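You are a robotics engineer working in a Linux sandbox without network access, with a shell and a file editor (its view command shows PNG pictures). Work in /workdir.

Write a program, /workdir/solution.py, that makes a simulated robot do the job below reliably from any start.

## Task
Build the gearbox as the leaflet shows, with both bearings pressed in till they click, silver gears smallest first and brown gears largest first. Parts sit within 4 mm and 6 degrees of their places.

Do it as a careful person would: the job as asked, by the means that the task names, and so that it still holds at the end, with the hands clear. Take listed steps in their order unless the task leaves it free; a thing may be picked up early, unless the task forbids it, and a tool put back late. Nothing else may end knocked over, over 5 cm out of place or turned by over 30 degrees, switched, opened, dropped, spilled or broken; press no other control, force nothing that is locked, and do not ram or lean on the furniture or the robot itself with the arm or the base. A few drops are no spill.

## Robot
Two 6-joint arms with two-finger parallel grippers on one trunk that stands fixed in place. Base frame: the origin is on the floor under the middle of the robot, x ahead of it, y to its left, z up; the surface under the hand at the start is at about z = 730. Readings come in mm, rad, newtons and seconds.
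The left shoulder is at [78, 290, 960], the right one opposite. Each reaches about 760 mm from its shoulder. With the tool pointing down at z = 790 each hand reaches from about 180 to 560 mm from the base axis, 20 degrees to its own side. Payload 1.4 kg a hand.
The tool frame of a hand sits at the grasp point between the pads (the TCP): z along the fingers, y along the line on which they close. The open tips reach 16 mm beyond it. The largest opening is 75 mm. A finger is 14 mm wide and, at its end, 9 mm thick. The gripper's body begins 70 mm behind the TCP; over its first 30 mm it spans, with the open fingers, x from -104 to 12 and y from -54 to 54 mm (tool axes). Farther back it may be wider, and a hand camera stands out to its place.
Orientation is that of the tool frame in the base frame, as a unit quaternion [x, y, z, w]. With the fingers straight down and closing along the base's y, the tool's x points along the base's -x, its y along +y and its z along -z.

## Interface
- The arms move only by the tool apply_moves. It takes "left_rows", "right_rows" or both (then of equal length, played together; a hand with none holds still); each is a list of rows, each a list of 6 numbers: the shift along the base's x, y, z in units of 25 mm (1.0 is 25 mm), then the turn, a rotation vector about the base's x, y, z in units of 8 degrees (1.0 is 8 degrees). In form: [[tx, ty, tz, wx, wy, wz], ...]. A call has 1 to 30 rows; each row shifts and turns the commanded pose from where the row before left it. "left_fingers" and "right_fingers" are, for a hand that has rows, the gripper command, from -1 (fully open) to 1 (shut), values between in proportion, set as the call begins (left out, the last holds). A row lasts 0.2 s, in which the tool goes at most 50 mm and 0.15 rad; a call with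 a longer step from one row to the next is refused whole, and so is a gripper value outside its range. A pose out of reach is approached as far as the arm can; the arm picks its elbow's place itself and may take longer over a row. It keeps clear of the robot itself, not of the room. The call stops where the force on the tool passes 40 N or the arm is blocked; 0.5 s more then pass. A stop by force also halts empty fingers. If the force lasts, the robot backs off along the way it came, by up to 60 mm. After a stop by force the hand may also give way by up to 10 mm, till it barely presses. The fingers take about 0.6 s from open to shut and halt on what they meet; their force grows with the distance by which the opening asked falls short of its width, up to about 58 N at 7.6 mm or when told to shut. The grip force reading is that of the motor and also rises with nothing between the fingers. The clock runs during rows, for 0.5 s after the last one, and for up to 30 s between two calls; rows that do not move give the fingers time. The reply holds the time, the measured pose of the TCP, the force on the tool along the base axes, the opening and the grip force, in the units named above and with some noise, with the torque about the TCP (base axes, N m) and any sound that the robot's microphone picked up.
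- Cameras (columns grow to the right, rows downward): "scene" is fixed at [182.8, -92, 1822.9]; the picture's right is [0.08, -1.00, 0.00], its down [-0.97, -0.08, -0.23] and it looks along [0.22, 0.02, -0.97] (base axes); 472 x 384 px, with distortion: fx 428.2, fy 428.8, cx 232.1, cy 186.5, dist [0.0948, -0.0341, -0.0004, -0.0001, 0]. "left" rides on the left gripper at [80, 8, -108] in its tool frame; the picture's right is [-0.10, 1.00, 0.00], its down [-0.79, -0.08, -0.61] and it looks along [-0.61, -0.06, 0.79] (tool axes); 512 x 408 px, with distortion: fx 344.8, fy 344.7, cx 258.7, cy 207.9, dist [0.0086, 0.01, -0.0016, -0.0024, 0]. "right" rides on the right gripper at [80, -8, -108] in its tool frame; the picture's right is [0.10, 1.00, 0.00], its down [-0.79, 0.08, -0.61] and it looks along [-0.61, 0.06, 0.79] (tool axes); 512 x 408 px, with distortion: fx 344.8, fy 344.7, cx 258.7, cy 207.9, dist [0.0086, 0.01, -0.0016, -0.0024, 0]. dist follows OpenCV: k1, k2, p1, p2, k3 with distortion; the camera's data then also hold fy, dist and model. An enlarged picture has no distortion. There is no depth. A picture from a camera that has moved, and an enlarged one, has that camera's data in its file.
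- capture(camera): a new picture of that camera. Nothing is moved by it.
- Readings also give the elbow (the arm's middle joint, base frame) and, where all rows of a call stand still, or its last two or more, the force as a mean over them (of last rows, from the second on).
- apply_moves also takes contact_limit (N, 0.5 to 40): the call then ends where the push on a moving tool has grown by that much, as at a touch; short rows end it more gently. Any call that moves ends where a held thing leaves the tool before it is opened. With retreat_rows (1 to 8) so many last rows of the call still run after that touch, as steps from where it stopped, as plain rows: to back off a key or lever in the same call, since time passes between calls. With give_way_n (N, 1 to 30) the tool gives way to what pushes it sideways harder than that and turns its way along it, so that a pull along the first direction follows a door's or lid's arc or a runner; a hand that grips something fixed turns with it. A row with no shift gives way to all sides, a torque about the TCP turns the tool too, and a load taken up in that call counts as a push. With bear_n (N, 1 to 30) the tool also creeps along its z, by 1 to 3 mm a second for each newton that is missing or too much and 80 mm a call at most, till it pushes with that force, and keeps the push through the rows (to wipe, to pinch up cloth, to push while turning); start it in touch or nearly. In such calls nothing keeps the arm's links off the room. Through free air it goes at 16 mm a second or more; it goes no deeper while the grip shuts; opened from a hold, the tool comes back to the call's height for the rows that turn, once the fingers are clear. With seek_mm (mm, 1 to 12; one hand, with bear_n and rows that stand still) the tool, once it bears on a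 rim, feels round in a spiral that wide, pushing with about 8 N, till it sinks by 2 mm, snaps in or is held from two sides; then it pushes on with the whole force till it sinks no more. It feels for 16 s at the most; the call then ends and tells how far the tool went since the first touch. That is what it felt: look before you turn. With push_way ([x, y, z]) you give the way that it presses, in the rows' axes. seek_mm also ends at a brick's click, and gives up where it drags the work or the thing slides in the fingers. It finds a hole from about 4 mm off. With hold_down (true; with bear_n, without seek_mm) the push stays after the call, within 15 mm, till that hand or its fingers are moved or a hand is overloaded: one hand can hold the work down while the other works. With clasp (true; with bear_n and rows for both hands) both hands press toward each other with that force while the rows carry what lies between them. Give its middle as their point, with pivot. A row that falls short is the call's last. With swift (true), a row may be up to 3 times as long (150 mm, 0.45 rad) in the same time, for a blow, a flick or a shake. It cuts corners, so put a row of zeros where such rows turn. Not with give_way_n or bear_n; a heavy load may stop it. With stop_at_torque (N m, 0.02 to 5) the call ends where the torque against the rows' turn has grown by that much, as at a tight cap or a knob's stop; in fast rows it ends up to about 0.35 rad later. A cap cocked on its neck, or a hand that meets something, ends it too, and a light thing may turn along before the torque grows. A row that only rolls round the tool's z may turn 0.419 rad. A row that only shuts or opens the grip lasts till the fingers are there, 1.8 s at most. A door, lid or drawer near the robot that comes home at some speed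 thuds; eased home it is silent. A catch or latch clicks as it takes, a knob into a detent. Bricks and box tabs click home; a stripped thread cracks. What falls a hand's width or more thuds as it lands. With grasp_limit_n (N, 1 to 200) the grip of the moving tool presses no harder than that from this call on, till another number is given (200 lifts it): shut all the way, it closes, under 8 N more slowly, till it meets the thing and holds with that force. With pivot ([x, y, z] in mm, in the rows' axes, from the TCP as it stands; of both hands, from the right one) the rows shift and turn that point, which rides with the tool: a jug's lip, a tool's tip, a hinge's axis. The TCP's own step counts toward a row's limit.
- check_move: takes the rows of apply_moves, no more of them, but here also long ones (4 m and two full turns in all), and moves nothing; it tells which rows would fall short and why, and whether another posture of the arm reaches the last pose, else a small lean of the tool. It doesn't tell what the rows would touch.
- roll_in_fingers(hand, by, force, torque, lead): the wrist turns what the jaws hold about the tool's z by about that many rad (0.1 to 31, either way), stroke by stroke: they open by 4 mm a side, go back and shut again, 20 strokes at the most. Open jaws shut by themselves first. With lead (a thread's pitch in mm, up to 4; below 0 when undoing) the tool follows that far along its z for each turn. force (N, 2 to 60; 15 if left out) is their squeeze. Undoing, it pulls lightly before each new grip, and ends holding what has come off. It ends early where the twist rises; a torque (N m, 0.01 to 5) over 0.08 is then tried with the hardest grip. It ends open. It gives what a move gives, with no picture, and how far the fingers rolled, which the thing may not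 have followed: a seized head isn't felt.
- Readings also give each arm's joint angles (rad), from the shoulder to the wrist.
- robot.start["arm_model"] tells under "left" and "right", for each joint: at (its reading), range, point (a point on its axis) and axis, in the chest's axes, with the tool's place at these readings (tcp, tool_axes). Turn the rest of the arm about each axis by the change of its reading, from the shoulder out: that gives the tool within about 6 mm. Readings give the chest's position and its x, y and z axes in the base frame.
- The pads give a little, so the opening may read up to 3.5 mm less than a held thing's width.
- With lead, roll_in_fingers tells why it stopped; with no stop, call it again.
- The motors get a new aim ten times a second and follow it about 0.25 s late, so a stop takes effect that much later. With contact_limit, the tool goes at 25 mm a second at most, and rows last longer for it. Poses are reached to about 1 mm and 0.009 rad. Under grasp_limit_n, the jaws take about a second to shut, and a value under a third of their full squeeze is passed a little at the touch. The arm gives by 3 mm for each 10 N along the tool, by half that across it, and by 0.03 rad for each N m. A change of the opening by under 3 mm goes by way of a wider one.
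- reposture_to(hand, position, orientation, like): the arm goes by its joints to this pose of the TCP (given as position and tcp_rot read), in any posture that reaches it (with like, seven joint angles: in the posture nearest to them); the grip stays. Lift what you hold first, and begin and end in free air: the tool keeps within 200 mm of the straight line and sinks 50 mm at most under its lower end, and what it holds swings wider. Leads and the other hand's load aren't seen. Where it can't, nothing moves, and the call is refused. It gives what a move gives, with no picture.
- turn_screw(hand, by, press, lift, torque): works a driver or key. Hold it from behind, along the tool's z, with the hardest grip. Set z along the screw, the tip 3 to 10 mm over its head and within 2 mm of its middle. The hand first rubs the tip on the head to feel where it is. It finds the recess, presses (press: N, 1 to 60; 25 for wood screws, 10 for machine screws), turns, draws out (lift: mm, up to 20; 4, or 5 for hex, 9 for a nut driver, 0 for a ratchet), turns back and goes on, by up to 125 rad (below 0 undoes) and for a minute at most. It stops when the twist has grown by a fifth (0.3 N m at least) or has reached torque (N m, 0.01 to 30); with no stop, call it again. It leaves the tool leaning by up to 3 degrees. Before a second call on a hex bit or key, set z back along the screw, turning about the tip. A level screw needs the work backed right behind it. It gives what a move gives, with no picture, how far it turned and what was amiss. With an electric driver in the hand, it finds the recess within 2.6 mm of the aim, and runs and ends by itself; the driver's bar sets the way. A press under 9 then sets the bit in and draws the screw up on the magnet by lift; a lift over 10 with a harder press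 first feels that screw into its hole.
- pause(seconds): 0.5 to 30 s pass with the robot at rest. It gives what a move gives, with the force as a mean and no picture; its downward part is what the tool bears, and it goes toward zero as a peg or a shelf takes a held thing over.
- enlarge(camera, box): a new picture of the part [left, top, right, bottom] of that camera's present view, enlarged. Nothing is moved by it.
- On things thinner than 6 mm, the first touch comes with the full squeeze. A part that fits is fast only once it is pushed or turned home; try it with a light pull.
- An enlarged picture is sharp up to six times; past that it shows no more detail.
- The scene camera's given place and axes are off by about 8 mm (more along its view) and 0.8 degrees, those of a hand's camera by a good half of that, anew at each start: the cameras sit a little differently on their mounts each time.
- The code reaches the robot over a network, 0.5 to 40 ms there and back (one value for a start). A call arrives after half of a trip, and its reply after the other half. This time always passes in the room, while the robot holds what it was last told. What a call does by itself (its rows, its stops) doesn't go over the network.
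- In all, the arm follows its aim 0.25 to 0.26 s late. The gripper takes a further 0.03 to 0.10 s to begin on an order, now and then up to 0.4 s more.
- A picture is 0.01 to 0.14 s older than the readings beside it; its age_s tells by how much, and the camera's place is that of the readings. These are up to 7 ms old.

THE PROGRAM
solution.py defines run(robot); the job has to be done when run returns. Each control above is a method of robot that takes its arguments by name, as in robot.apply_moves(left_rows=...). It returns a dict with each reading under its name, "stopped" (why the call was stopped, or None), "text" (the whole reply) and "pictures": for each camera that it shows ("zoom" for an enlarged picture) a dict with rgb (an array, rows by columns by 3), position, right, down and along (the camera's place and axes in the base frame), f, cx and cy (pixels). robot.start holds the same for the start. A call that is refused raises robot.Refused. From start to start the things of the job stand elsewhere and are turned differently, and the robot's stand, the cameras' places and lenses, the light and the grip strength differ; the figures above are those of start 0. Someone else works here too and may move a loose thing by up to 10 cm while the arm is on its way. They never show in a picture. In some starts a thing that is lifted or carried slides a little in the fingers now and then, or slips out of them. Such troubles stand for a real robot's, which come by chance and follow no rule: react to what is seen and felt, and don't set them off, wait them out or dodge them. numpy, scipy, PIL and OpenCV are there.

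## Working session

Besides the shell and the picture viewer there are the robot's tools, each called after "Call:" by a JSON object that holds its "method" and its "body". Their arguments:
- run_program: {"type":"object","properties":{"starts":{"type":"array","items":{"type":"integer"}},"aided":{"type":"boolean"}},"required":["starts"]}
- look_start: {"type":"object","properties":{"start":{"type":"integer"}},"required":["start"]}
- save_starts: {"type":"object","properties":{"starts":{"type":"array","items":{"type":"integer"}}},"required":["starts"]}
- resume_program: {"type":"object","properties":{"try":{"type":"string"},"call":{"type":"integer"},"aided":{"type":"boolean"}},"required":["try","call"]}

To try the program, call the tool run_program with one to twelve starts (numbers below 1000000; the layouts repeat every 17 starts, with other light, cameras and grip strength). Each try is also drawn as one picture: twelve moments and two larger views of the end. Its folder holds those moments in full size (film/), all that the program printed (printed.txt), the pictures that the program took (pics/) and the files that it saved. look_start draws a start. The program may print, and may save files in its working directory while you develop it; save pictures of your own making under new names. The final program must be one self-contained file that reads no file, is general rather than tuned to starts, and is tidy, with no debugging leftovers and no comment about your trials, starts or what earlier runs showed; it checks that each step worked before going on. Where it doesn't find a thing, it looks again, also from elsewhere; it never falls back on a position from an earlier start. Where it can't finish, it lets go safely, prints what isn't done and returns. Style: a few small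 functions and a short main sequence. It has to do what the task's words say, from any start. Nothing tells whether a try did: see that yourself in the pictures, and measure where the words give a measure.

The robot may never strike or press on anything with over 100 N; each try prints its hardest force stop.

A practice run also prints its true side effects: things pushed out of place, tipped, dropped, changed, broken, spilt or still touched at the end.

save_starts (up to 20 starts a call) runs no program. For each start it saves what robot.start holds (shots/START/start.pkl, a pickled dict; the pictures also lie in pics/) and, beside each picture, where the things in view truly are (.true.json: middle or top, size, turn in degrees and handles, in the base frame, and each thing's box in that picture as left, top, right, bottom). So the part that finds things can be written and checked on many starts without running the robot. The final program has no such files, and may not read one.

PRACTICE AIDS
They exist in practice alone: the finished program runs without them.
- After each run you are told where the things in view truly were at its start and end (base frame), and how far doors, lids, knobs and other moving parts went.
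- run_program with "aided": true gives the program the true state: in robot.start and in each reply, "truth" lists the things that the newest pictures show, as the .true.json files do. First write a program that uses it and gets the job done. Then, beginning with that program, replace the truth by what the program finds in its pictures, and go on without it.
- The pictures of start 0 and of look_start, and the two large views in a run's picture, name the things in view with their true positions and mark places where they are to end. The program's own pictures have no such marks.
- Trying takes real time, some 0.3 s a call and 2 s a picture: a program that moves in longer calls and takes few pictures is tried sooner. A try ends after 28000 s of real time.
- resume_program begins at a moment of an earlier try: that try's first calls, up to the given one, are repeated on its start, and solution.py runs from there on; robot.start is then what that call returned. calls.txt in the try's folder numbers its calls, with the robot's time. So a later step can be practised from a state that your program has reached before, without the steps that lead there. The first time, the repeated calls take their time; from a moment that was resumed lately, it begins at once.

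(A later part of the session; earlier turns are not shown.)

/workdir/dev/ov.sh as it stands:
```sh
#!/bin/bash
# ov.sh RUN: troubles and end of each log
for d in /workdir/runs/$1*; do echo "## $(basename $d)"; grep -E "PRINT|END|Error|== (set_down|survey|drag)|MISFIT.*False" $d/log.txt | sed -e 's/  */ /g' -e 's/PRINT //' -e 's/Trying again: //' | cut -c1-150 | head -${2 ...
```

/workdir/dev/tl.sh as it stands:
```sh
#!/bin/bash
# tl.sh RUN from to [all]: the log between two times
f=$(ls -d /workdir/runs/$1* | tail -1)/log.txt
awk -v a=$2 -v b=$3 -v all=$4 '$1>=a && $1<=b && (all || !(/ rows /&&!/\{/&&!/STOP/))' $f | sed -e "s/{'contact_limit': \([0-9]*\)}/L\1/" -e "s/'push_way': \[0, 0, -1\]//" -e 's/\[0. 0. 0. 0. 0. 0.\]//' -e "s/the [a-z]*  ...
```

Call:
{"method": "run_program", "body": {"starts": [18,20,21,23,24,25,26,28,29,32,48]}}

```text
start 18: the program ran to its end; ended at 1135 s after 750 calls; force stops 0; side effects: none; picture: runs/031_start18/film.png
truly, at the start (base frame, mm): silver gear shaft middle [579.0, 238.0, 769.0], turned 160.0 degrees; small silver gear middle [599.0, -205.0, 740.0], turned 18.0 degrees; medium silver gear middle [402.0, -403.0, 736.0], turned 132.0 degrees; large silver gear middle [263.0, -129.0, 736.0], turned 61.0 degrees; brown gear shaft middle [298.0, 59.0, 777.0], turned -49.0 degrees; large brown gear middle [445.0, -287.0, 736.0], turned 39.0 degrees; medium brown gear middle [568.0, -116.0, 740.0], turned -7.0 degrees; small brown gear middle [599.0, -332.0, 740.0], turned 170.0 degrees; shaft bridge middle [301.0, -339.0, 736.0], turned 121.0 degrees; small red-sealed bearing middle [470.0, 112.0, 734.0], turned 84.0 degrees; large red-sealed bearing middle [260.0, -23.0, 736.0], turned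 167.0 degrees; shaft block middle [375.0, 103.0, 742.0], turned -90.0 degrees; long gear tray middle [560.0, -120.0, 735.0], turned -89.0 degrees; yellow bump stop middle [340.0, 380.0, 741.0], turned -90.0 degrees; black spring cap middle [440.0, 360.0, 739.0], turned -90.0 degrees; cork clutch disc middle [368.0, -535.0, 744.0], turned -90.0 degrees
truly, at the end (base frame, mm): silver gear shaft middle [375.0, -84.0, 782.0], turned 33.0 degrees; large silver gear middle [375.0, -84.0, 799.0], turned 101.0 degrees; brown gear shaft middle [375.0, -127.0, 782.0], turned -85.0 degrees; large brown gear middle [375.0, -127.0, 773.0], turned 113.0 degrees; medium brown gear middle [375.0, -127.0, 786.0], turned -112.0 degrees; small brown gear middle [375.0, -126.0, 799.0], turned -95.0 degrees; shaft bridge middle [301.0, -339.0, 736.0], turned 121.0 degrees; small red-sealed bearing middle [375.0, -83.0, 760.0], turned 9.0 degrees; large red-sealed bearing middle [375.0, -127.0, 758.0], turned -166.0 degrees; yellow bump stop middle [340.0, 380.0, 741.0], turned -90.0 degrees; cork clutch disc middle [368.0, -535.0, 744.0], turned -90.0 degrees; spring collar middle [340.0, 610.0, 739.0], turned -90.0 degrees; black spring cap middle [440.0, 360.0, 739.0], turned -90.0 degrees; cork clutch disc middle [368.0, -679.0, 744.0], turned -76.0 degrees; ribbed drain board middle [440.0, -607.0, 736.0], turned -90.0 degrees; cork clutch disc middle [512.0, -535.0, 744.0], turned -62.0 degrees
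fitted 10 loose False

start 20: the program ran to its end; ended at 937 s after 552 calls; force stops 0; side effects: none; picture: runs/031_start20/film.png
truly, at the start (base frame, mm): silver gear shaft middle [300.0, 343.0, 769.0], turned -42.0 degrees; small silver gear middle [590.0, 248.0, 736.0], turned -136.0 degrees; medium silver gear middle [458.0, -138.0, 736.0], turned -174.0 degrees; large silver gear middle [580.0, -150.0, 740.0], turned 71.0 degrees; brown gear shaft middle [402.0, 313.0, 769.0], turned 111.0 degrees; large brown gear middle [568.0, 8.0, 740.0], turned -53.0 degrees; medium brown gear middle [503.0, 304.0, 736.0], turned -11.0 degrees; small brown gear middle [442.0, -219.0, 736.0], turned 170.0 degrees; shaft bridge middle [316.0, -253.0, 736.0], turned -128.0 degrees; small red-sealed bearing middle [255.0, -70.0, 734.0], turned -9.0 degrees; large red-sealed bearing middle [291.0, 56.0, 741.0], turned -79.0 degrees; shaft block middle [375.0, 203.0, 742.0], turned -90.0 degrees; yellow bump stop middle [340.0, 480.0, 741.0], turned -90.0 degrees; black spring cap middle [440.0, 460.0, 739.0], turned -90.0 degrees; long gear tray middle [568.0, -37.0, 735.0], turned -91.0 degrees
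truly, at the end (base frame, mm): silver gear shaft middle [375.0, 17.0, 782.0], turned 123.0 degrees; small silver gear middle [481.0, 271.0, 745.0], turned -109.0 degrees; large silver gear middle [496.0, -286.0, 747.0], turned -164.0 degrees; brown gear shaft middle [375.0, -26.0, 782.0], turned 13.0 degrees; large brown gear middle [375.0, -26.0, 773.0], turned -15.0 degrees; medium brown gear middle [503.0, 304.0, 736.0], turned -11.0 degrees; small brown gear middle [433.0, -216.0, 736.0], turned 163.0 degrees; shaft bridge middle [295.0, -247.0, 736.0], turned -118.0 degrees; small red-sealed bearing middle [375.0, 17.0, 760.0], turned -144.0 degrees; large red-sealed bearing middle [375.0, -26.0, 758.0], turned -118.0 degrees; yellow bump stop middle [340.0, 480.0, 741.0], turned -90.0 degrees; cork clutch disc middle [368.0, -435.0, 744.0], turned -90.0 degrees; cork clutch disc middle [368.0, -579.0, 744.0], turned -76.0 degrees; black spring cap middle [440.0, 460.0, 739.0], turned -90.0 degrees; ribbed drain board middle [440.0, -507.0, 736.0], turned -90.0 degrees; shaft block middle [375.0, 203.0, 742.0], turned -90.0 degrees
fitted 5 loose False

start 21: the program ran to its end; ended at 1031 s after 634 calls; force stops 0; side effects: none; picture: runs/031_start21/film.png
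truly, at the start (base frame, mm): silver gear shaft middle [579.0, 237.0, 769.0], turned -80.0 degrees; small silver gear middle [580.0, 32.0, 736.0], turned 117.0 degrees; medium silver gear middle [475.0, -135.0, 740.0], turned -71.0 degrees; large silver gear middle [414.0, 11.0, 740.0], turned 16.0 degrees; brown gear shaft middle [338.0, 275.0, 777.0], turned -16.0 degrees; large brown gear middle [495.0, 90.0, 740.0], turned -52.0 degrees; medium brown gear middle [220.0, 88.0, 736.0], turned 77.0 degrees; small brown gear middle [490.0, -46.0, 740.0], turned -26.0 degrees; shaft bridge middle [327.0, -198.0, 736.0], turned -73.0 degrees; small red-sealed bearing middle [440.0, 254.0, 744.0], turned 87.0 degrees; large red-sealed bearing middle [503.0, 365.0, 736.0], turned 50.0 degrees; shaft block middle [329.0, 238.0, 742.0], turned -90.0 degrees; long gear tray middle [495.0, 45.0, 735.0], turned -90.0 degrees; black spring cap middle [390.0, 510.0, 739.0], turned -90.0 degrees; cork clutch disc middle [318.0, -385.0, 744.0], turned -90.0 degrees; cork clutch disc middle [462.0, -385.0, 744.0], turned -62.0 degrees
truly, at the end (base frame, mm): silver gear shaft middle [325.0, 67.0, 782.0], turned 177.0 degrees; small silver gear middle [325.0, 66.0, 773.0], turned 26.0 degrees; medium silver gear middle [325.0, 67.0, 786.0], turned 15.0 degrees; large silver gear middle [325.0, 66.0, 799.0], turned -79.0 degrees; brown gear shaft middle [325.0, 23.0, 782.0], turned -74.0 degrees; large brown gear middle [325.0, 24.0, 773.0], turned -131.0 degrees; medium brown gear middle [325.0, 23.0, 786.0], turned 42.0 degrees; small brown gear middle [325.0, 23.0, 799.0], turned 25.0 degrees; shaft bridge middle [325.0, 45.0, 813.0], turned -90.0 degrees; small red-sealed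 bearing middle [325.0, 67.0, 760.0], turned 22.0 degrees; cork clutch disc middle [318.0, -385.0, 744.0], turned -90.0 degrees; yellow bump stop middle [290.0, 530.0, 741.0], turned -90.0 degrees; cork clutch disc middle [318.0, -529.0, 744.0], turned -76.0 degrees; ribbed drain board middle [390.0, -457.0, 736.0], turned -90.0 degrees; black spring cap middle [390.0, 510.0, 739.0], turned -90.0 degrees; shaft block middle [329.0, 238.0, 742.0], turned -90.0 degrees
fitted 11 loose False

start 23: the program ran to its end; ended at 1031 s after 648 calls; force stops 0; side effects: none; picture: runs/031_start23/film.png
truly, at the start (base frame, mm): silver gear shaft middle [609.0, 208.0, 773.0], turned -156.0 degrees; small silver gear middle [573.0, -141.0, 740.0], turned 139.0 degrees; medium silver gear middle [467.0, -42.0, 739.0], turned -34.0 degrees; large silver gear middle [548.0, 68.0, 740.0], turned 91.0 degrees; brown gear shaft middle [288.0, -148.0, 769.0], turned 175.0 degrees; large brown gear middle [371.0, -196.0, 736.0], turned -114.0 degrees; medium brown gear middle [398.0, 342.0, 736.0], turned -178.0 degrees; small brown gear middle [528.0, -297.0, 736.0], turned -99.0 degrees; shaft bridge middle [445.0, -245.0, 736.0], turned -97.0 degrees; small red-sealed bearing middle [478.0, 333.0, 734.0], turned -119.0 degrees; large red-sealed bearing middle [454.0, 24.0, 743.0], turned 70.0 degrees; shaft block middle [375.0, 203.0, 742.0], turned -90.0 degrees; cork clutch disc middle [368.0, -435.0, 744.0], turned -90.0 degrees; long gear tray middle [571.0, 20.0, 735.0], turned -88.0 degrees; cork clutch disc middle [512.0, -435.0, 744.0], turned -62.0 degrees
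truly, at the end (base frame, mm): silver gear shaft middle [375.0, 17.0, 782.0], turned 120.0 degrees; small silver gear middle [375.0, 17.0, 773.0], turned 107.0 degrees; medium silver gear middle [375.0, 17.0, 786.0], turned -5.0 degrees; large silver gear middle [375.0, 17.0, 799.0], turned 21.0 degrees; brown gear shaft middle [375.0, -27.0, 782.0], turned 128.0 degrees; large brown gear middle [375.0, -27.0, 773.0], turned -15.0 degrees; medium brown gear middle [375.0, -27.0, 786.0], turned 77.0 degrees; small brown gear middle [376.0, -27.0, 799.0], turned 2.0 degrees; shaft bridge middle [375.0, -5.0, 813.0], turned -90.0 degrees; small red-sealed bearing middle [375.0, 17.0, 760.0], turned 125.0 degrees; large red-sealed bearing middle [375.0, -26.0, 758.0], turned -29.0 degrees; yellow bump stop middle [340.0, 480.0, 741.0], turned -90.0 degrees; cork clutch disc middle [368.0, -435.0, 744.0], turned -90.0 degrees; black spring cap middle [440.0, 460.0, 739.0], turned -90.0 degrees; cork clutch disc middle [368.0, -579.0, 744.0], turned -76.0 degrees; ribbed drain board middle [440.0, -507.0, 736.0], turned -90.0 degrees
fitted 11 loose False

start 24: the program ran to its end; ended at 978 s after 609 calls; force stops 0; side effects: none; picture: runs/031_start24/film.png
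truly, at the start (base frame, mm): silver gear shaft middle [599.0, 296.0, 769.0], turned -142.0 degrees; small silver gear middle [559.0, 34.0, 740.0], turned -139.0 degrees; medium silver gear middle [374.0, -203.0, 736.0], turned 43.0 degrees; large silver gear middle [611.0, 108.0, 740.0], turned 50.0 degrees; brown gear shaft middle [615.0, 242.0, 769.0], turned -27.0 degrees; large brown gear middle [321.0, 36.0, 736.0], turned -9.0 degrees; medium brown gear middle [490.0, 273.0, 736.0], turned 142.0 degrees; small brown gear middle [383.0, -356.0, 736.0], turned -162.0 degrees; shaft bridge middle [497.0, -273.0, 736.0], turned -92.0 degrees; small red-sealed bearing middle [347.0, -117.0, 741.0], turned -105.0 degrees; large red-sealed bearing middle [330.0, 178.0, 741.0], turned 74.0 degrees; yellow bump stop middle [390.0, 430.0, 741.0], turned -90.0 degrees; spring collar middle [390.0, 660.0, 739.0], turned -90.0 degrees; black spring cap middle [490.0, 410.0, 739.0], turned -90.0 degrees; shaft block middle [425.0, 153.0, 742.0], turned -90.0 degrees; long gear tray middle [606.0, -108.0, 735.0], turned -87.0 degrees
truly, at the end (base frame, mm): silver gear shaft middle [425.0, -33.0, 782.0], turned 73.0 degrees; small silver gear middle [425.0, -33.0, 773.0], turned 138.0 degrees; medium silver gear middle [425.0, -33.0, 786.0], turned 29.0 degrees; large silver gear middle [425.0, -33.0, 799.0], turned -42.0 degrees; brown gear shaft middle [425.0, -76.0, 782.0], turned -101.0 degrees; large brown gear middle [425.0, -76.0, 773.0], turned -63.0 degrees; medium brown gear middle [425.0, -76.0, 786.0], turned 107.0 degrees; small brown gear middle [425.0, -76.0, 799.0], turned -66.0 degrees; shaft bridge middle [425.0, -54.0, 813.0], turned 90.0 degrees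; large red-sealed bearing middle [425.0, -76.0, 758.0], turned 100.0 degrees; yellow bump stop middle [390.0, 430.0, 741.0], turned -90.0 degrees; cork clutch disc middle [418.0, -485.0, 744.0], turned -90.0 degrees; cork clutch disc middle [418.0, -629.0, 744.0], turned -76.0 degrees; black spring cap middle [490.0, 410.0, 739.0], turned -90.0 degrees; spring collar middle [390.0, 660.0, 739.0], turned -90.0 degrees; ribbed drain board middle [490.0, -557.0, 736.0], turned -90.0 degrees
fitted 11 loose False

start 25: the program ran to its end; ended at 949 s after 624 calls; force stops 0; side effects: none; picture: runs/031_start25/film.png
truly, at the start (base frame, mm): silver gear shaft middle [461.0, 260.0, 769.0], turned -103.0 degrees; small silver gear middle [509.0, 276.0, 736.0], turned 102.0 degrees; medium silver gear middle [724.0, -264.0, 736.0], turned -143.0 degrees; large silver gear middle [461.0, -186.0, 740.0], turned -59.0 degrees; brown gear shaft middle [474.0, 328.0, 769.0], turned -106.0 degrees; large brown gear middle [597.0, -65.0, 740.0], turned 151.0 degrees; medium brown gear middle [591.0, -148.0, 740.0], turned 124.0 degrees; small brown gear middle [575.0, 79.0, 740.0], turned -6.0 degrees; shaft bridge middle [401.0, -290.0, 736.0], turned -12.0 degrees; small red-sealed bearing middle [427.0, 199.0, 742.0], turned -19.0 degrees; large red-sealed bearing middle [351.0, -188.0, 740.0], turned 45.0 degrees; yellow bump stop middle [390.0, 430.0, 741.0], turned -90.0 degrees; black spring cap middle [490.0, 410.0, 739.0], turned -90.0 degrees; spring collar middle [390.0, 660.0, 739.0], turned -90.0 degrees; cork clutch disc middle [418.0, -485.0, 744.0], turned -90.0 degrees; long gear tray middle [595.0, -55.0, 735.0], turned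 -90.0 degrees
truly, at the end (base frame, mm): silver gear shaft middle [425.0, -33.0, 782.0], turned 179.0 degrees; small silver gear middle [425.0, -34.0, 773.0], turned 56.0 degrees; medium silver gear middle [761.0, -263.0, 736.0], turned 125.0 degrees; large silver gear middle [461.0, -186.0, 740.0], turned -59.0 degrees; brown gear shaft middle [425.0, -77.0, 782.0], turned 172.0 degrees; large brown gear middle [424.0, -77.0, 773.0], turned -173.0 degrees; medium brown gear middle [425.0, -76.0, 786.0], turned 56.0 degrees; small brown gear middle [575.0, 79.0, 740.0], turned -6.0 degrees; shaft bridge middle [401.0, -290.0, 736.0], turned -12.0 degrees; small red-sealed bearing middle [425.0, -33.0, 760.0], turned -171.0 degrees; yellow bump stop middle [390.0, 430.0, 741.0], turned -90.0 degrees; cork clutch disc middle [418.0, -485.0, 744.0], turned -90.0 degrees; cork clutch disc middle [418.0, -629.0, 744.0], turned -76.0 degrees; black spring cap middle [490.0, 410.0, 739.0], turned -90.0 degrees; spring collar middle [390.0, 660.0, 739.0], turned -90.0 degrees; ribbed drain board middle [490.0, -557.0, 736.0], turned -90.0 degrees
fitted 7 loose False

start 26: the program ran to its end; ended at 949 s after 595 calls; force stops 0; side effects: none; picture: runs/031_start26/film.png
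truly, at the start (base frame, mm): silver gear shaft middle [285.0, 224.0, 769.0], turned 66.0 degrees; small silver gear middle [455.0, 287.0, 736.0], turned -8.0 degrees; medium silver gear middle [540.0, -367.0, 736.0], turned 157.0 degrees; large silver gear middle [404.0, -186.0, 740.0], turned -54.0 degrees; brown gear shaft middle [261.0, 135.0, 769.0], turned 131.0 degrees; large brown gear middle [600.0, 74.0, 740.0], turned 179.0 degrees; medium brown gear middle [560.0, 161.0, 740.0], turned 166.0 degrees; small brown gear middle [555.0, 13.0, 740.0], turned -178.0 degrees; shaft bridge middle [365.0, -285.0, 736.0], turned -17.0 degrees; small red-sealed bearing middle [352.0, 318.0, 734.0], turned 22.0 degrees; large red-sealed bearing middle [456.0, -4.0, 742.0], turned -115.0 degrees; yellow bump stop middle [340.0, 430.0, 741.0], turned -90.0 degrees; black spring cap middle [440.0, 410.0, 739.0], turned -90.0 degrees; spring collar middle [340.0, 660.0, 739.0], turned -90.0 degrees; red shock spring middle [510.0, 650.0, 787.0], turned -90.0 degrees; long gear tray middle [571.0, -38.0, 735.0], turned -91.0 degrees
truly, at the end (base frame, mm): silver gear shaft middle [375.0, -33.0, 782.0], turned -2.0 degrees; medium silver gear middle [375.0, -33.0, 786.0], turned -170.0 degrees; large silver gear middle [375.0, -33.0, 799.0], turned 79.0 degrees; brown gear shaft middle [375.0, -76.0, 782.0], turned 122.0 degrees; large brown gear middle [375.0, -77.0, 773.0], turned 70.0 degrees; medium brown gear middle [374.0, -76.0, 786.0], turned 110.0 degrees; small brown gear middle [375.0, -76.0, 799.0], turned 99.0 degrees; shaft bridge middle [375.0, -55.0, 813.0], turned 90.0 degrees; small red-sealed bearing middle [375.0, -33.0, 760.0], turned -68.0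 degrees; yellow bump stop middle [340.0, 430.0, 741.0], turned -90.0 degrees; cork clutch disc middle [368.0, -485.0, 744.0], turned -90.0 degrees; cork clutch disc middle [368.0, -629.0, 744.0], turned -76.0 degrees; black spring cap middle [440.0, 410.0, 739.0], turned -90.0 degrees; ribbed drain board middle [440.0, -557.0, 736.0], turned -90.0 degrees; spring collar middle [340.0, 660.0, 739.0], turned -90.0 degrees; cork clutch disc middle [512.0, -485.0, 744.0], turned -62.0 degrees
fitted 11 loose False

start 28: the program ran to its end; ended at 314 s after 156 calls; force stops 0; side effects: gb bearing in is still touched; picture: runs/031_start28/film.png
truly, at the start (base frame, mm): silver gear shaft middle [471.0, 53.0, 777.0], turned -177.0 degrees; small silver gear middle [377.0, -103.0, 736.0], turned -129.0 degrees; medium silver gear middle [446.0, -264.0, 736.0], turned 12.0 degrees; large silver gear middle [625.0, 104.0, 740.0], turned 18.0 degrees; brown gear shaft middle [397.0, 229.0, 742.0], turned 13.0 degrees; large brown gear middle [666.0, -8.0, 740.0], turned 22.0 degrees; medium brown gear middle [490.0, 278.0, 736.0], turned -83.0 degrees; small brown gear middle [757.0, -365.0, 736.0], turned 42.0 degrees; shaft bridge middle [452.0, -364.0, 736.0], turned 29.0 degrees; small red-sealed bearing middle [548.0, -31.0, 742.0], turned -102.0 degrees; large red-sealed bearing middle [629.0, 209.0, 736.0], turned 34.0 degrees; yellow bump stop middle [440.0, 380.0, 741.0], turned -90.0 degrees; spring collar middle [440.0, 610.0, 739.0], turned -90.0 degrees; black spring cap middle [540.0, 360.0, 739.0], turned -90.0 degrees; shaft block middle [444.0, 103.0, 742.0], turned -94.0 degrees; long gear tray middle [645.0, -105.0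, 735.0], turned -90.0 degrees
truly, at the end (base frame, mm): silver gear shaft middle [471.0, 53.0, 777.0], turned -177.0 degrees; small silver gear middle [377.0, -103.0, 736.0], turned -129.0 degrees; medium silver gear middle [446.0, -264.0, 736.0], turned 12.0 degrees; large silver gear middle [625.0, 104.0, 740.0], turned 18.0 degrees; brown gear shaft middle [397.0, 229.0, 742.0], turned 13.0 degrees; large brown gear middle [666.0, -8.0, 740.0], turned 22.0 degrees; medium brown gear middle [490.0, 278.0, 736.0], turned -83.0 degrees; small brown gear middle [757.0, -365.0, 736.0], turned 42.0 degrees; shaft bridge middle [452.0, -364.0, 736.0], turned 29.0 degrees; small red-sealed bearing middle [540.0, -45.0, 856.0], turned -103.0 degrees; large red-sealed bearing middle [629.0, 209.0, 736.0], turned 34.0 degrees; long gear tray middle [645.0, -105.0, 735.0], turned -90.0 degrees; shaft block middle [444.0, 103.0, 742.0], turned -94.0 degrees; gearbox leaflet middle [874.0, -90.0, 863.0], turned -98.0 degrees; yellow bump stop middle [440.0, 380.0, 741.0], turned -90.0 degrees; spring collar middle [440.0, 610.0, 739.0], turned -90.0 degrees
fitted 0 loose False

start 29: the program ran to its end; ended at 957 s after 596 calls; force stops 0; side effects: none; picture: runs/031_start29/film.png
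truly, at the start (base frame, mm): silver gear shaft middle [313.0, 171.0, 748.0], turned -3.0 degrees; small silver gear middle [631.0, -44.0, 736.0], turned -93.0 degrees; medium silver gear middle [632.0, -290.0, 736.0], turned -178.0 degrees; large silver gear middle [324.0, -149.0, 736.0], turned 152.0 degrees; brown gear shaft middle [389.0, -117.0, 777.0], turned -6.0 degrees; large brown gear middle [543.0, -34.0, 740.0], turned -175.0 degrees; medium brown gear middle [555.0, 221.0, 740.0], turned 128.0 degrees; small brown gear middle [575.0, -127.0, 740.0], turned 92.0 degrees; shaft bridge middle [365.0, -221.0, 736.0], turned -14.0 degrees; small red-sealed bearing middle [584.0, 313.0, 734.0], turned 3.0 degrees; large red-sealed bearing middle [433.0, 312.0, 736.0], turned -56.0 degrees; cork clutch disc middle [368.0, -435.0, 744.0], turned -90.0 degrees; shaft block middle [375.0, 203.0, 742.0], turned -90.0 degrees; cork clutch disc middle [368.0, -579.0, 744.0], turned -76.0 degrees; ribbed drain board middle [440.0, -507.0, 736.0], turned -90.0 degrees; cork clutch disc middle [512.0, -435.0, 744.0], turned -62.0 degrees
truly, at the end (base frame, mm): silver gear shaft middle [375.0, 17.0, 782.0], turned -131.0 degrees; small silver gear middle [376.0, 17.0, 773.0], turned -67.0 degrees; medium silver gear middle [376.0, 17.0, 786.0], turned -127.0 degrees; large silver gear middle [375.0, 16.0, 799.0], turned 141.0 degrees; brown gear shaft middle [375.0, -27.0, 782.0], turned 61.0 degrees; large brown gear middle [375.0, -27.0, 773.0], turned -141.0 degrees; medium brown gear middle [375.0, -27.0, 786.0], turned 12.0 degrees; small brown gear middle [375.0, -27.0, 799.0], turned 25.0 degrees; shaft bridge middle [375.0, -5.0, 813.0], turned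 90.0 degrees; small red-sealed bearing middle [375.0, 17.0, 760.0], turned -88.0 degrees; large red-sealed bearing middle [375.0, -27.0, 758.0], turned -2.0 degrees; yellow bump stop middle [340.0, 480.0, 741.0], turned -90.0 degrees; cork clutch disc middle [368.0, -435.0, 744.0], turned -90.0 degrees; cork clutch disc middle [368.0, -579.0, 744.0], turned -76.0 degrees; black spring cap middle [440.0, 460.0, 739.0], turned -90.0 degrees; ribbed drain board middle [440.0, -507.0, 736.0], turned -90.0 degrees
fitted 11 loose False

start 32: the program ran to its end; ended at 757 s after 452 calls; force stops 0; side effects: none; picture: runs/031_start32/film.png
truly, at the start (base frame, mm): silver gear shaft middle [447.0, -87.0, 777.0], turned -143.0 degrees; small silver gear middle [563.0, 252.0, 740.0], turned -114.0 degrees; medium silver gear middle [331.0, -247.0, 736.0], turned 100.0 degrees; large silver gear middle [276.0, -94.0, 736.0], turned 145.0 degrees; brown gear shaft middle [414.0, 315.0, 769.0], turned 123.0 degrees; large brown gear middle [551.0, 51.0, 740.0], turned -50.0 degrees; medium brown gear middle [534.0, -108.0, 740.0], turned -175.0 degrees; small brown gear middle [280.0, 53.0, 736.0], turned 102.0 degrees; shaft bridge middle [370.0, -175.0, 736.0], turned -175.0 degrees; small red-sealed bearing middle [311.0, 307.0, 734.0], turned -134.0 degrees; large red-sealed bearing middle [615.0, 134.0, 743.0], turned -47.0 degrees; shaft block middle [375.0, 203.0, 742.0], turned -90.0 degrees; cork clutch disc middle [368.0, -435.0, 744.0], turned -90.0 degrees; long gear tray middle [552.0, 6.0, 735.0], turned -88.0 degrees; yellow bump stop middle [340.0, 480.0, 741.0], turned -90.0 degrees; black spring cap middle [440.0, 460.0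, 739.0], turned -90.0 degrees
truly, at the end (base frame, mm): silver gear shaft middle [447.0, -87.0, 777.0], turned -143.0 degrees; small silver gear middle [563.0, 252.0, 740.0], turned -114.0 degrees; medium silver gear middle [331.0, -247.0, 736.0], turned 100.0 degrees; large silver gear middle [276.0, -94.0, 736.0], turned 145.0 degrees; brown gear shaft middle [414.0, 315.0, 769.0], turned 123.0 degrees; large brown gear middle [551.0, 51.0, 740.0], turned -50.0 degrees; medium brown gear middle [534.0, -108.0, 740.0], turned -175.0 degrees; small brown gear middle [280.0, 53.0, 736.0], turned 102.0 degrees; shaft bridge middle [370.0, -175.0, 736.0], turned -175.0 degrees; small red-sealed bearing middle [375.0, 17.0, 760.0], turned 109.0 degrees; large red-sealed bearing middle [726.0, 95.0, 736.0], turned 130.0 degrees; yellow bump stop middle [340.0, 480.0, 741.0], turned -90.0 degrees; cork clutch disc middle [368.0, -435.0, 744.0], turned -90.0 degrees; black spring cap middle [440.0, 460.0, 739.0], turned -90.0 degrees; cork clutch disc middle [368.0, -579.0, 744.0], turned -76.0 degrees; ribbed drain board middle [440.0, -507.0, 736.0], turned -90.0 degrees
fitted 1 loose False

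start 48: the program ran to its end; ended at 1739 s after 955 calls; force stops 0; side effects: none; picture: runs/031_start48/film.png
truly, at the start (base frame, mm): silver gear shaft middle [430.0, -49.0, 747.0], turned -111.0 degrees; small silver gear middle [451.0, 245.0, 736.0], turned -95.0 degrees; medium silver gear middle [490.0, -226.0, 740.0], turned 37.0 degrees; large silver gear middle [257.0, -256.0, 736.0], turned -40.0 degrees; brown gear shaft middle [577.0, -16.0, 769.0], turned -147.0 degrees; large brown gear middle [499.0, 132.0, 740.0], turned -71.0 degrees; medium brown gear middle [226.0, 48.0, 736.0], turned -160.0 degrees; small brown gear middle [490.0, -65.0, 740.0], turned 154.0 degrees; shaft bridge middle [285.0, -189.0, 736.0], turned 177.0 degrees; small red-sealed bearing middle [413.0, -108.0, 738.0], turned -180.0 degrees; large red-sealed bearing middle [442.0, 307.0, 736.0], turned -88.0 degrees; shaft block middle [325.0, 153.0, 742.0], turned -90.0 degrees; long gear tray middle [509.0, -81.0, 735.0], turned -88.0 degrees; cork clutch disc middle [318.0, -485.0, 744.0], turned -90.0 degrees; cork clutch disc middle [462.0, -485.0, 744.0], turned -62.0 degrees; ribbed drain board middle [390.0, -557.0, 736.0], turned -90.0 degrees
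truly, at the end (base frame, mm): silver gear shaft middle [325.0, -34.0, 782.0], turned -166.0 degrees; small silver gear middle [326.0, -34.0, 773.0], turned -172.0 degrees; medium silver gear middle [326.0, -33.0, 786.0], turned 95.0 degrees; large silver gear middle [325.0, -34.0, 799.0], turned 22.0 degrees; brown gear shaft middle [325.0, -77.0, 782.0], turned -80.0 degrees; large brown gear middle [325.0, -77.0, 773.0], turned 155.0 degrees; medium brown gear middle [325.0, -77.0, 786.0], turned -14.0 degrees; small brown gear middle [325.0, -77.0, 799.0], turned -147.0 degrees; shaft bridge middle [325.0, -55.0, 813.0], turned -90.0 degrees; small red-sealed bearing middle [325.0, -33.0, 760.0], turned -118.0 degrees; large red-sealed bearing middle [325.0, -77.0, 758.0], turned -149.0 degrees; yellow bump stop middle [290.0, 430.0, 741.0], turned -90.0 degrees; cork clutch disc middle [318.0, -485.0, 744.0], turned -90.0 degrees; black spring cap middle [390.0, 410.0, 739.0], turned -90.0 degrees; ribbed drain board middle [390.0, -557.0, 736.0], turned -90.0 degrees; cork clutch disc middle [318.0, -629.0, 744.0], turned -76.0 degrees
fitted 11 loose False
```

```bash
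cd /workdir/dev; ./ov.sh 031 12 | awk '/^##/{p=""} {k=$0; sub(/^ *[0-9.]+ /,"",k); if(k!=p)print; p=k}' | cut -c1-170
```

```text
## 031_start18
 62.8 == survey
 231.2 MISFIT small bearing False [-0.8 1.2 1.8] 9.8
 905.8 there is no way to take the bridge.
 952.2 the bridge is not where it should be.
## 031_start20
 64.0 == survey
 606.8 the small silver gear is not where it should be.
 612.7 == survey
 742.5 the small silver gear is not where it should be.
 742.5 == survey
 754.2 the small silver gear is not where it should be.
 754.2 == survey
 765.9 the small silver gear is not where it should be.
 765.9 == survey
 777.0 the small silver gear is not where it should be.
 777.0 == survey
 788.3 the small silver gear is not where it should be.
## 031_start21
 67.6 == survey
 187.8 the medium brown gear is not where it should be.
 195.7 == survey
 264.0 == set_down right calls 154
1022.6 The gearbox is built.
1030.9 END real 1153 cpu 151 calls 634 fitted 11 clicks 2 housing [349.4 7. 730. ]
## 031_start23
 60.4 == survey
 634.9 the small silver gear is not where it should be.
 640.5 == survey
1023.5 The gearbox is built.
1031.2 END real 1142 cpu 145 calls 648 fitted 11 clicks 2 housing [377.8 -8.9 730. ]
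## 031_start24
 61.1 == survey
 569.9 the small silver gear is not where it should be.
 569.9 == survey
 850.3 the large silver gear is not where it should be.
 853.2 == survey
 969.8 The gearbox is built.
 977.9 END real 1104 cpu 146 calls 609 fitted 11 clicks 2 housing [423.8 -56. 730. ]
## 031_start25
 60.7 == survey
 703.1 the medium silver gear is not where it should be.
 709.5 == survey
 717.1 there is no way to take the medium silver gear.
## 031_start26
 71.9 == survey
 941.2 The gearbox is built.
 948.6 END real 1061 cpu 126 calls 595 fitted 11 clicks 2 housing [376.6 -58.4 730. ]
## 031_start28
 58.7 == survey
 177.4 == set_down right calls 121
 177.4 there is no room to set the small bearing down.
 177.4 == set_down right calls 122
 177.4 there is no room to set the small bearing down.
 177.4 == set_down right calls 123
 177.4 there is no room to set the small bearing down.
 177.4 == set_down right calls 124
 177.4 there is no room to set the small bearing down.
 177.4 == set_down right calls 125
 177.4 there is no room to set the small bearing down.
 177.4 == set_down right calls 126
## 031_start29
 56.4 == survey
 401.2 == set_down left calls 238
 948.4 The gearbox is built.
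 956.6 END real 1095 cpu 147 calls 596 fitted 11 clicks 2 housing [378.7 -1.4 730. ]
## 031_start32
 60.0 == survey
 275.5 the small bearing is not where it should be.
 275.5 == survey
 410.7 the large bearing is not where it should be.
 416.9 == survey
 447.1 the large bearing is not where it should be.
 453.5 == survey
 460.3 there is no way to take the large bearing.
## 031_start48
 70.6 == survey
 209.5 == set_down left calls 125
 286.8 == set_down right calls 162
 569.6 == set_down right calls 311
 630.4 == set_down right calls 343
 661.0 the silver shaft did not get down to the table.
 667.7 == set_down right calls 356
 692.5 the silver shaft did not get down to the table.
 699.1 == set_down right calls 367
 727.2 the silver shaft did not get down to the table.
 733.8 == set_down right calls 378
 779.7 the silver shaft is not where it should be.
```

```bash
cd /workdir/dev; ./tl.sh 031_start18 895 990 | cut -c1-190 | head -50; grep " map" ../runs/031_start18/log.txt | head -1 | cut -c1-700
```

```text
 905.8 see#222 bridge 0.77 c0.9 [570.3 -18.8 760.8] d [-6.2 -22.1 -0.2] tilt 46.0
 905.8 plan bridge cost 881.5 left slant -30 off 47 pitch 46 head 112 skew -8 play 12 at [570.3 -18.8 760.8]
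 905.8 PRINT Trying again: there is no way to take the bridge.
 905.8 == pick bridge calls 555
 905.8 plan bridge cost 885.6 left slant -30 off 47 pitch 46 head 112 skew -8 play 12 at [570.3 -18.8 760.8]
 912.0 see#224 bridge 0.76 c0.8 [570.3 -18.8 760.8] d [0. 0. 0.] tilt 46.0
 912.0 plan bridge cost 885.6 left slant -30 off 47 pitch 46 head 112 skew -8 play 12 at [570.3 -18.8 760.8]
 912.0 PRINT Trying again: there is no way to take the bridge.
 912.0 == pick bridge calls 560
 912.0 plan bridge cost 889.8 left slant -30 off 47 pitch 46 head 112 skew -8 play 12 at [570.3 -18.8 760.8]
 916.4 see#226 bridge 0.62 c0.9 [570.3 -18.8 760.8] d [0. 0. 0.] tilt 46.0
 916.4 plan bridge cost 889.8 left slant -30 off 47 pitch 46 head 112 skew -8 play 12 at [570.3 -18.8 760.8]
 916.4 PRINT Trying again: there is no way to take the bridge.
 916.4 == pick bridge calls 565
 916.4 plan bridge cost 893.9 left slant -30 off 47 pitch 46 head 112 skew -8 play 12 at [570.3 -18.8 760.8]
 921.5 see#228 bridge 0.55 c0.9 [570.3 -18.8 760.8] d [0. 0. 0.] tilt 46.0
 921.5 plan bridge cost 893.9 left slant -30 off 47 pitch 46 head 112 skew -8 play 12 at [570.3 -18.8 760.8]
 921.5 PRINT Trying again: there is no way to take the bridge.
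 921.5 == pick bridge calls 570
 921.5 plan bridge cost 898.1 left slant -30 off 47 pitch 46 head 112 skew -8 play 12 at [570.3 -18.8 760.8]
 926.2 see#230 bridge 0.63 c0.9 [570.3 -18.8 760.8] d [0. 0. 0.] tilt 46.0
 926.2 plan bridge cost 898.1 left slant -30 off 47 pitch 46 head 112 skew -8 play 12 at [570.3 -18.8 760.8]
 926.2 PRINT Trying again: there is no way to take the bridge.
 926.2 == pick bridge calls 575
 926.2 plan bridge cost 902.2 left slant -30 off 47 pitch 46 head 112 skew -8 play 12 at [570.3 -18.8 760.8]
 931.5 see#232 bridge 0.70 c0.9 [570.3 -18.8 760.8] d [0. 0. 0.] tilt 46.0
 931.5 plan bridge cost 902.2 left slant -30 off 47 pitch 46 head 112 skew -8 play 12 at [570.3 -18.8 760.8]
 931.5 PRINT Trying again: there is no way to take the bridge.
 931.5 == pick bridge calls 580
 931.5 plan bridge cost 906.4 left slant -30 off 47 pitch 46 head 112 skew -8 play 12 at [570.3 -18.8 760.8]
 936.7 see#234 bridge 0.81 c0.9 [570.3 -18.8 760.8] d [0. 0. 0.] tilt 46.0
 936.7 plan bridge cost 906.4 left slant -30 off 47 pitch 46 head 112 skew -8 play 12 at [570.3 -18.8 760.8]
 936.7 PRINT Trying again: there is no way to take the bridge.
 936.7 == pick bridge calls 585
 936.7 plan bridge cost 910.5 left slant -30 off 47 pitch 46 head 112 skew -8 play 12 at [570.3 -18.8 760.8]
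 942.0 see#236 bridge 0.81 c0.9 [570.3 -18.8 760.8] d [0. 0. 0.] tilt 46.0
 942.0 plan bridge cost 910.5 left slant -30 off 47 pitch 46 head 112 skew -8 play 12 at [570.3 -18.8 760.8]
 942.0 PRINT Trying again: there is no way to take the bridge.
 942.0 == pick bridge calls 590
 942.0 plan bridge cost 914.7 left slant -30 off 47 pitch 46 head 112 skew -8 play 12 at [570.3 -18.8 760.8]
 947.1 see#238 bridge 0.61 c0.9 [570.3 -18.8 760.8] d [0. 0. 0.] tilt 46.0
 947.1 plan bridge cost 914.7 left slant -30 off 47 pitch 46 head 112 skew -8 play 12 at [570.3 -18.8 760.8]
 947.1 PRINT Trying again: there is no way to take the bridge.
 947.1 == pick bridge calls 595
 947.1 plan bridge cost 918.8 left slant -30 off 47 pitch 46 head 112 skew -8 play 12 at [570.3 -18.8 760.8]
 952.2 see#240 bridge 0.01 c0.9 [570.3 -18.8 760.8] d [0. 0. 0.] tilt 46.0
 952.2 PRINT Trying again: the bridge is not where it should be.
 952.2 == survey
 965.0 find#241 bridge 0 0.49 [652. -48. 746.] t23 | 0.48 [677. -47. 723.] t21 | 0.47 [649. -6. 754.] t25
 965.0 see#242 bridge 0.39 c0.9 [652. -48.2 745.5] d [0. 0. 0.] tilt 23.1
 136.1  map small bearing [454 108 728] 0.94; large bearing [249 -28 739] 0.99; silver shaft [565 237 766] 0.71; brown shaft [286  52 782] 0.82; large brown gear [ 430 -290  736] 0.91; small silver gear [ 587 -207  741] 0.77; medium brown gear [ 558 -118  743] 0.74; medium silver gear [ 385 -407  735] 0.88; small brown gear [ 584 -334  738] 0.72; large silver gear [ 249 -136  736] 0.92; bridge [577   3 761] 0.65
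```

```bash
cd /workdir/dev; cat lv.py; grep -n "bridge" ../runs/031_start18/log.txt | head -8 | cut -c1-170; python3 lv.py 031_start18 222 234 z=1 c=2 s=1.4
```

```text
from lib import *
import os
run=sorted(glob.glob('/workdir/runs/'+sys.argv[1]+'*'))[-1]; P={p.name:p for p in leaflet_parts()+[Housing()]}; ims=[]
args=[a for a in sys.argv[2:] if '=' not in a]; opt=dict(a.split('=') for a in sys.argv[2:] if '=' in a); S=float(opt.get('z',1))
for n in args:
    raw=n.endswith('r'); n=n.rstrip('r')
    v=unpack(pickle.load(open(f'{run}/v/{n}.pkl','rb'))); im=draw(v,None,None,S); tag=n
    if os.path.exists(f'{run}/v/{n}.fit') and not raw:
        name,T,T0,sc,slack,sh=pickle.load(open(f'{run}/v/{n}.fit','rb')); draw(v,P[name],T,S,(0,255,0),im); tag+=f' {name} {sc:.2f}'
        v.shown=np.unpackbits(sh)[:v.shown.size].reshape(v.shown.shape); shade(v,im)
    cv2.putText(im,tag,(3,14),0,.5,(0,255,255),1); ims.append(im)
tile(ims,'/workdir/dev/t.png',int(opt.get('c',3)),float(opt.get('s',1)))
40: 103.2   see#27 bridge 0.35 c0.9 [652. -70. 745.] d [-9.2 -0.9  9.6] tilt 26.6
42: 108.2   see#29 bridge 0.65 c0.9 [576.5   3.3 761. ] d [-6.6 -1.   5.4] tilt 36.5
54: 136.1  map small bearing [454 108 728] 0.94; large bearing [249 -28 739] 0.99; silver shaft [565 237 766] 0.71; brown shaft [286  52 782] 0.82; large brown gear [ 430
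648: 888.3 == pick bridge calls 548
649: 888.3  plan bridge cost 780.8 left slant -30 off 47 pitch 40 head 107 skew -8 play 12 at [576.5   3.3 761. ]
653: 905.8   see#222 bridge 0.77 c0.9 [570.3 -18.8 760.8] d [ -6.2 -22.1  -0.2] tilt 46.0
654: 905.8  plan bridge cost 881.5 left slant -30 off 47 pitch 46 head 112 skew -8 play 12 at [570.3 -18.8 760.8]
655: 905.8 PRINT Trying again: there is no way to take the bridge.
```

View /workdir/dev/t.png

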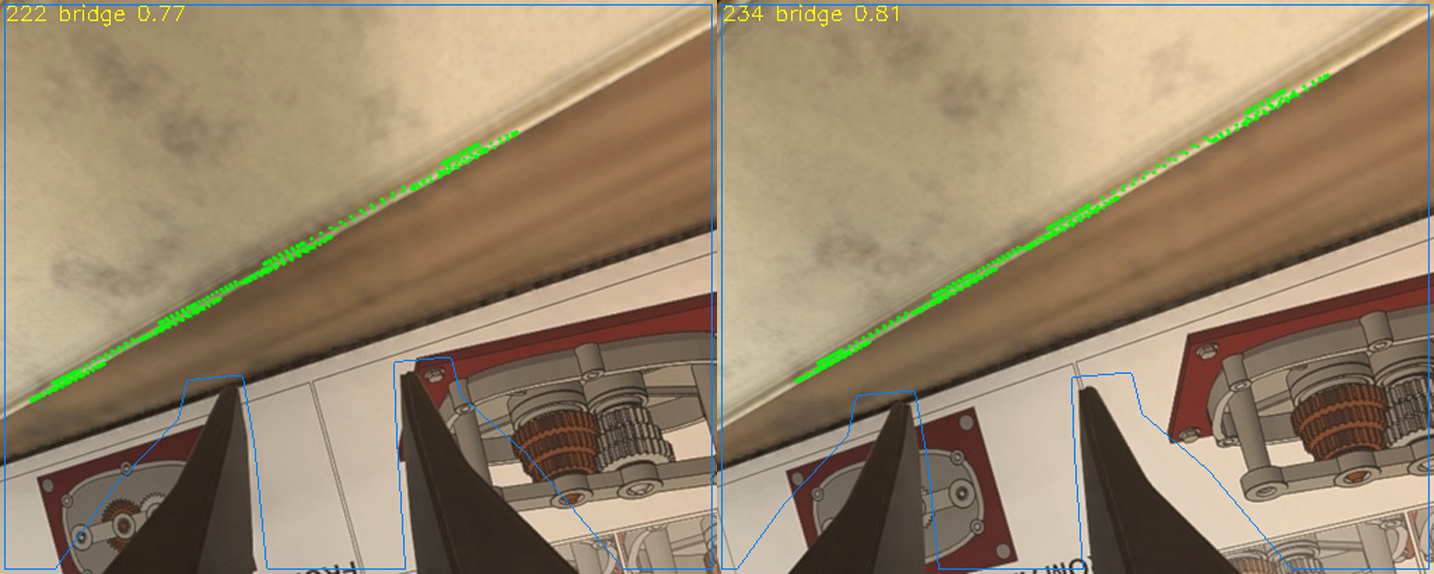

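```bash
cd /workdir/dev; ./tl.sh 031_start20 575 770 | grep -v "steer\|err \|see.*housing" | cut -c1-190 | head -70; grep " map" ../runs/031_start20/log.txt | head -1 | cut -c1-700
```

```text
 578.8 l rows 21 [20. 1.9 -78.2 -0.5 -0.8 0.3] L14 -> [595.6 225. 777.8] F [-4. 0.1 1. ] w 44.3 s0.00 
 578.8 see#135 small silver gear 0.72 c1.0 [602.7 222.6 730.3] d [0.9 -1.6 -0.8] tilt 0.8
 581.7 l rows 7 [5.7 -3.5 -18. -0.2 -0. -0.3] L14 -> [603.4 222.7 760.7] F [-3.9 0.7 0.3] w 44.3 s0.07 
 581.7 see#136 small silver gear 0.69 c1.0 [601.5 221.4 730.7] d [-1.3 -1.2 0.4] tilt 0.8
 583.6 l rows 6 [-2.7 -0.6 -0.5 -0.1 0.4 0. ] L14 -> [599.9 219.9 759.6] F [2.7 0.4 0.9] w 44.3 s0.07 
 583.6 see#137 small silver gear 0.66 c1.0 [600.8 221.8 729.4] d [-0.7 0.4 -1.2] tilt 0.7
 586.0 l rows 4 [1. 0.3 -15.8 0. 0. -0. ] L14 -> [600.8 220.6 744.8] F [2.2 -0.3 3.7] w 44.3 s0.06 
 586.0 see#138 small silver gear 0.68 c1.0 [601.8 222.6 731.2] d [0.9 0.9 1.8] tilt 0.7
 592.5 l rows 5 fingers 1 -> [600.7 220.7 744.6] F [1.8 0.2 3.5] w 32.2 s0.04 
 597.5 == deliver left small silver gear calls 362
 597.5 see#139 small silver gear 0.61 c1.0 [603.6 228.2 849.6] d [-0.2 2.3 0.4] tilt 2.0
 597.5 hold small silver gear [2.6 2.3 16.7] slant 14.9 side -0.0 w 33.1
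 597.5 == place left small silver gear calls 363
 597.5 SOUND thud clicks 0
 606.8 l rows 3 fingers -0.19 -> [404.4 -7.1 874.6] F [2.8 -0.9 -0.7] w 44.7 s0.00 
 606.8 PRINT Trying again: the small silver gear is not where it should be.
 612.7 see#141 small silver gear 0.40 c1.0 [387.8 -9.1 780.8] d [-5.6 5.8 7.3] tilt 1.1
 612.7 == survey
 694.6 find#148 small silver gear 25 0.32 [461. -67. 758.] t107
 694.6 see#149 small silver gear 0.22 c1.0 [444.2 -78.3 782.4] d [-16.9 -11. 24.7] tilt 107.7
 727.1 find#152 small silver gear 0 0.35 [494. 246. 742.] t89 | 0.32 [481. 247. 757.] t93
 727.1 see#153 small silver gear 0.42 c0.3 [492.6 246.5 743.2] d [-1.7 0.3 1.5] tilt 88.8
 727.1 see#154 small silver gear 0.42 c0.4 [492. 246.6 743.9] d [11.1 -0.8 -13.4] tilt 88.9
 734.7 find#155 small silver gear 0 0.43 [489. 248. 748.] t90 | 0.43 [489. 248. 749.] t90 | 0.43 [489. 248. 749.] t90
 734.7 see#156 small silver gear 0.56 c0.6 [490.1 248. 746.2] d [1. -0.1 -2.2] tilt 89.1
 734.7 map small silver gear [490 248 746] 0.56; medium brown gear [517 281 732] 0.87; medium silver gear [632 -31 737] 0.48; small brown gear [454 -251 734] 0.79; large silver gear [597 -18
 734.7 == pick small silver gear calls 417
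 734.7 plan small silver gear cost 35.1 left slant -78 off 7 pitch 12 head -20 skew 0 play 14 at [490.1 248. 746.2]
 742.5 see#157 small silver gear 0.63 c0.4 [490.6 246.1 743.9] d [0.5 -1.9 -2.4] tilt 89.8
 742.5 PRINT Trying again: the small silver gear is not where it should be.
 742.5 == survey
 747.0 find#158 small silver gear 0 0.50 [490. 247. 748.] t89 | 0.50 [490. 247. 748.] t89 | 0.50 [490. 247. 748.] t89
 747.0 see#159 small silver gear 0.55 c0.6 [490.7 246.6 746.1] d [0.7 -0.1 -1.7] tilt 89.2
 747.0 map small silver gear [491 247 746] 0.55; medium brown gear [517 281 732] 0.87; medium silver gear [632 -31 737] 0.48; small brown gear [454 -251 734] 0.79; large silver gear [597 -18
 747.0 == pick small silver gear calls 425
 747.0 plan small silver gear cost 35.3 left slant -78 off 7 pitch 12 head -20 skew 0 play 14 at [490.7 246.6 746.1]
 754.2 see#160 small silver gear 0.65 c0.4 [491.2 248.9 743.2] d [0.5 2.4 -2.8] tilt 89.9
 754.2 PRINT Trying again: the small silver gear is not where it should be.
 754.2 == survey
 758.7 find#161 small silver gear 0 0.48 [490. 248. 749.] t90 | 0.48 [491. 248. 747.] t89 | 0.48 [490. 248. 747.] t89
 758.7 see#162 small silver gear 0.57 c0.6 [491.3 247.4 744.9] d [1.4 -0.3 -3.7] tilt 89.1
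 758.7 map small silver gear [491 247 745] 0.57; medium brown gear [517 281 732] 0.87; medium silver gear [632 -31 737] 0.48; small brown gear [454 -251 734] 0.79; large silver gear [597 -18
 758.7 == pick small silver gear calls 433
 758.7 plan small silver gear cost 35.2 left slant -78 off 7 pitch 12 head -20 skew 0 play 14 at [491.3 247.4 744.9]
 765.9 see#163 small silver gear 0.63 c0.4 [491.5 248.1 741.8] d [0.2 0.7 -3.1] tilt 89.7
 765.9 PRINT Trying again: the small silver gear is not where it should be.
 765.9 == survey
 138.1  map small bearing [ 270 -104  730] 0.99; large bearing [306  24 740] 0.97; silver shaft [316 319 768] 0.76; brown shaft [416 288 770] 0.65; large brown gear [587 -18 734] 0.80; small silver gear [603 225 731] 0.80; medium brown gear [517 281 732] 0.87; medium silver gear [632 -31 737] 0.48; small brown gear [ 454 -251  734] 0.79; large silver gear [ 597 -185  739] 0.85; bridge [619  28 751] 0.66
```

```bash
cd /workdir/dev; ./tl.sh 031_start20 586 607 all | cut -c1-220; sed -n 355,368p ../runs/031_start20/calls.txt; python3 lv.py 031_start20 138 139r 139 157 z=1 c=4 s=0.9
```

```text
 586.0 l rows 4 [1. 0.3 -15.8 0. 0. -0. ] L14 -> [600.8 220.6 744.8] F [2.2 -0.3 3.7] w 44.3 s0.06 
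 586.0 see#138 small silver gear 0.68 c1.0 [601.8 222.6 731.2] d [0.9 0.9 1.8] tilt 0.7
 592.5 l rows 5 fingers 1 -> [600.7 220.7 744.6] F [1.8 0.2 3.5] w 32.2 s0.04 
 596.8 l rows 19 [0. 0. 119. -0. -0. -0.] -> [603.6 224.6 856.8] F [4.1 -0.9 -2.7] w 33.0 s0.56 
 597.5 l rows 1 [-1.5 -0.2 7.3 -0. 0. -0. ] -> [603.8 224.4 862.7] F [-1.7 0.5 -4.8] w 33.1 s0.59 
 597.5 == deliver left small silver gear calls 362
 597.5 see#139 small silver gear 0.61 c1.0 [603.6 228.2 849.6] d [-0.2 2.3 0.4] tilt 2.0
 597.5 hold small silver gear [2.6 2.3 16.7] slant 14.9 side -0.0 w 33.1
 597.5 == place left small silver gear calls 363
 597.5 SOUND thud clicks 0
 606.8 l rows 3 fingers -0.19 -> [404.4 -7.1 874.6] F [2.8 -0.9 -0.7] w 44.7 s0.00 
 606.8 PRINT Trying again: the small silver gear is not where it should be.
355 583.6 s apply_moves
356 583.6 s enlarge
357 586.0 s apply_moves
358 586.0 s enlarge
359 592.5 s apply_moves
360 596.8 s apply_moves
361 597.5 s apply_moves
362 598.5 s pause
363 598.6 s enlarge
364 605.3 s apply_moves
365 606.8 s apply_moves
366 608.3 s pause
367 612.7 s apply_moves
368 613.7 s pause
```

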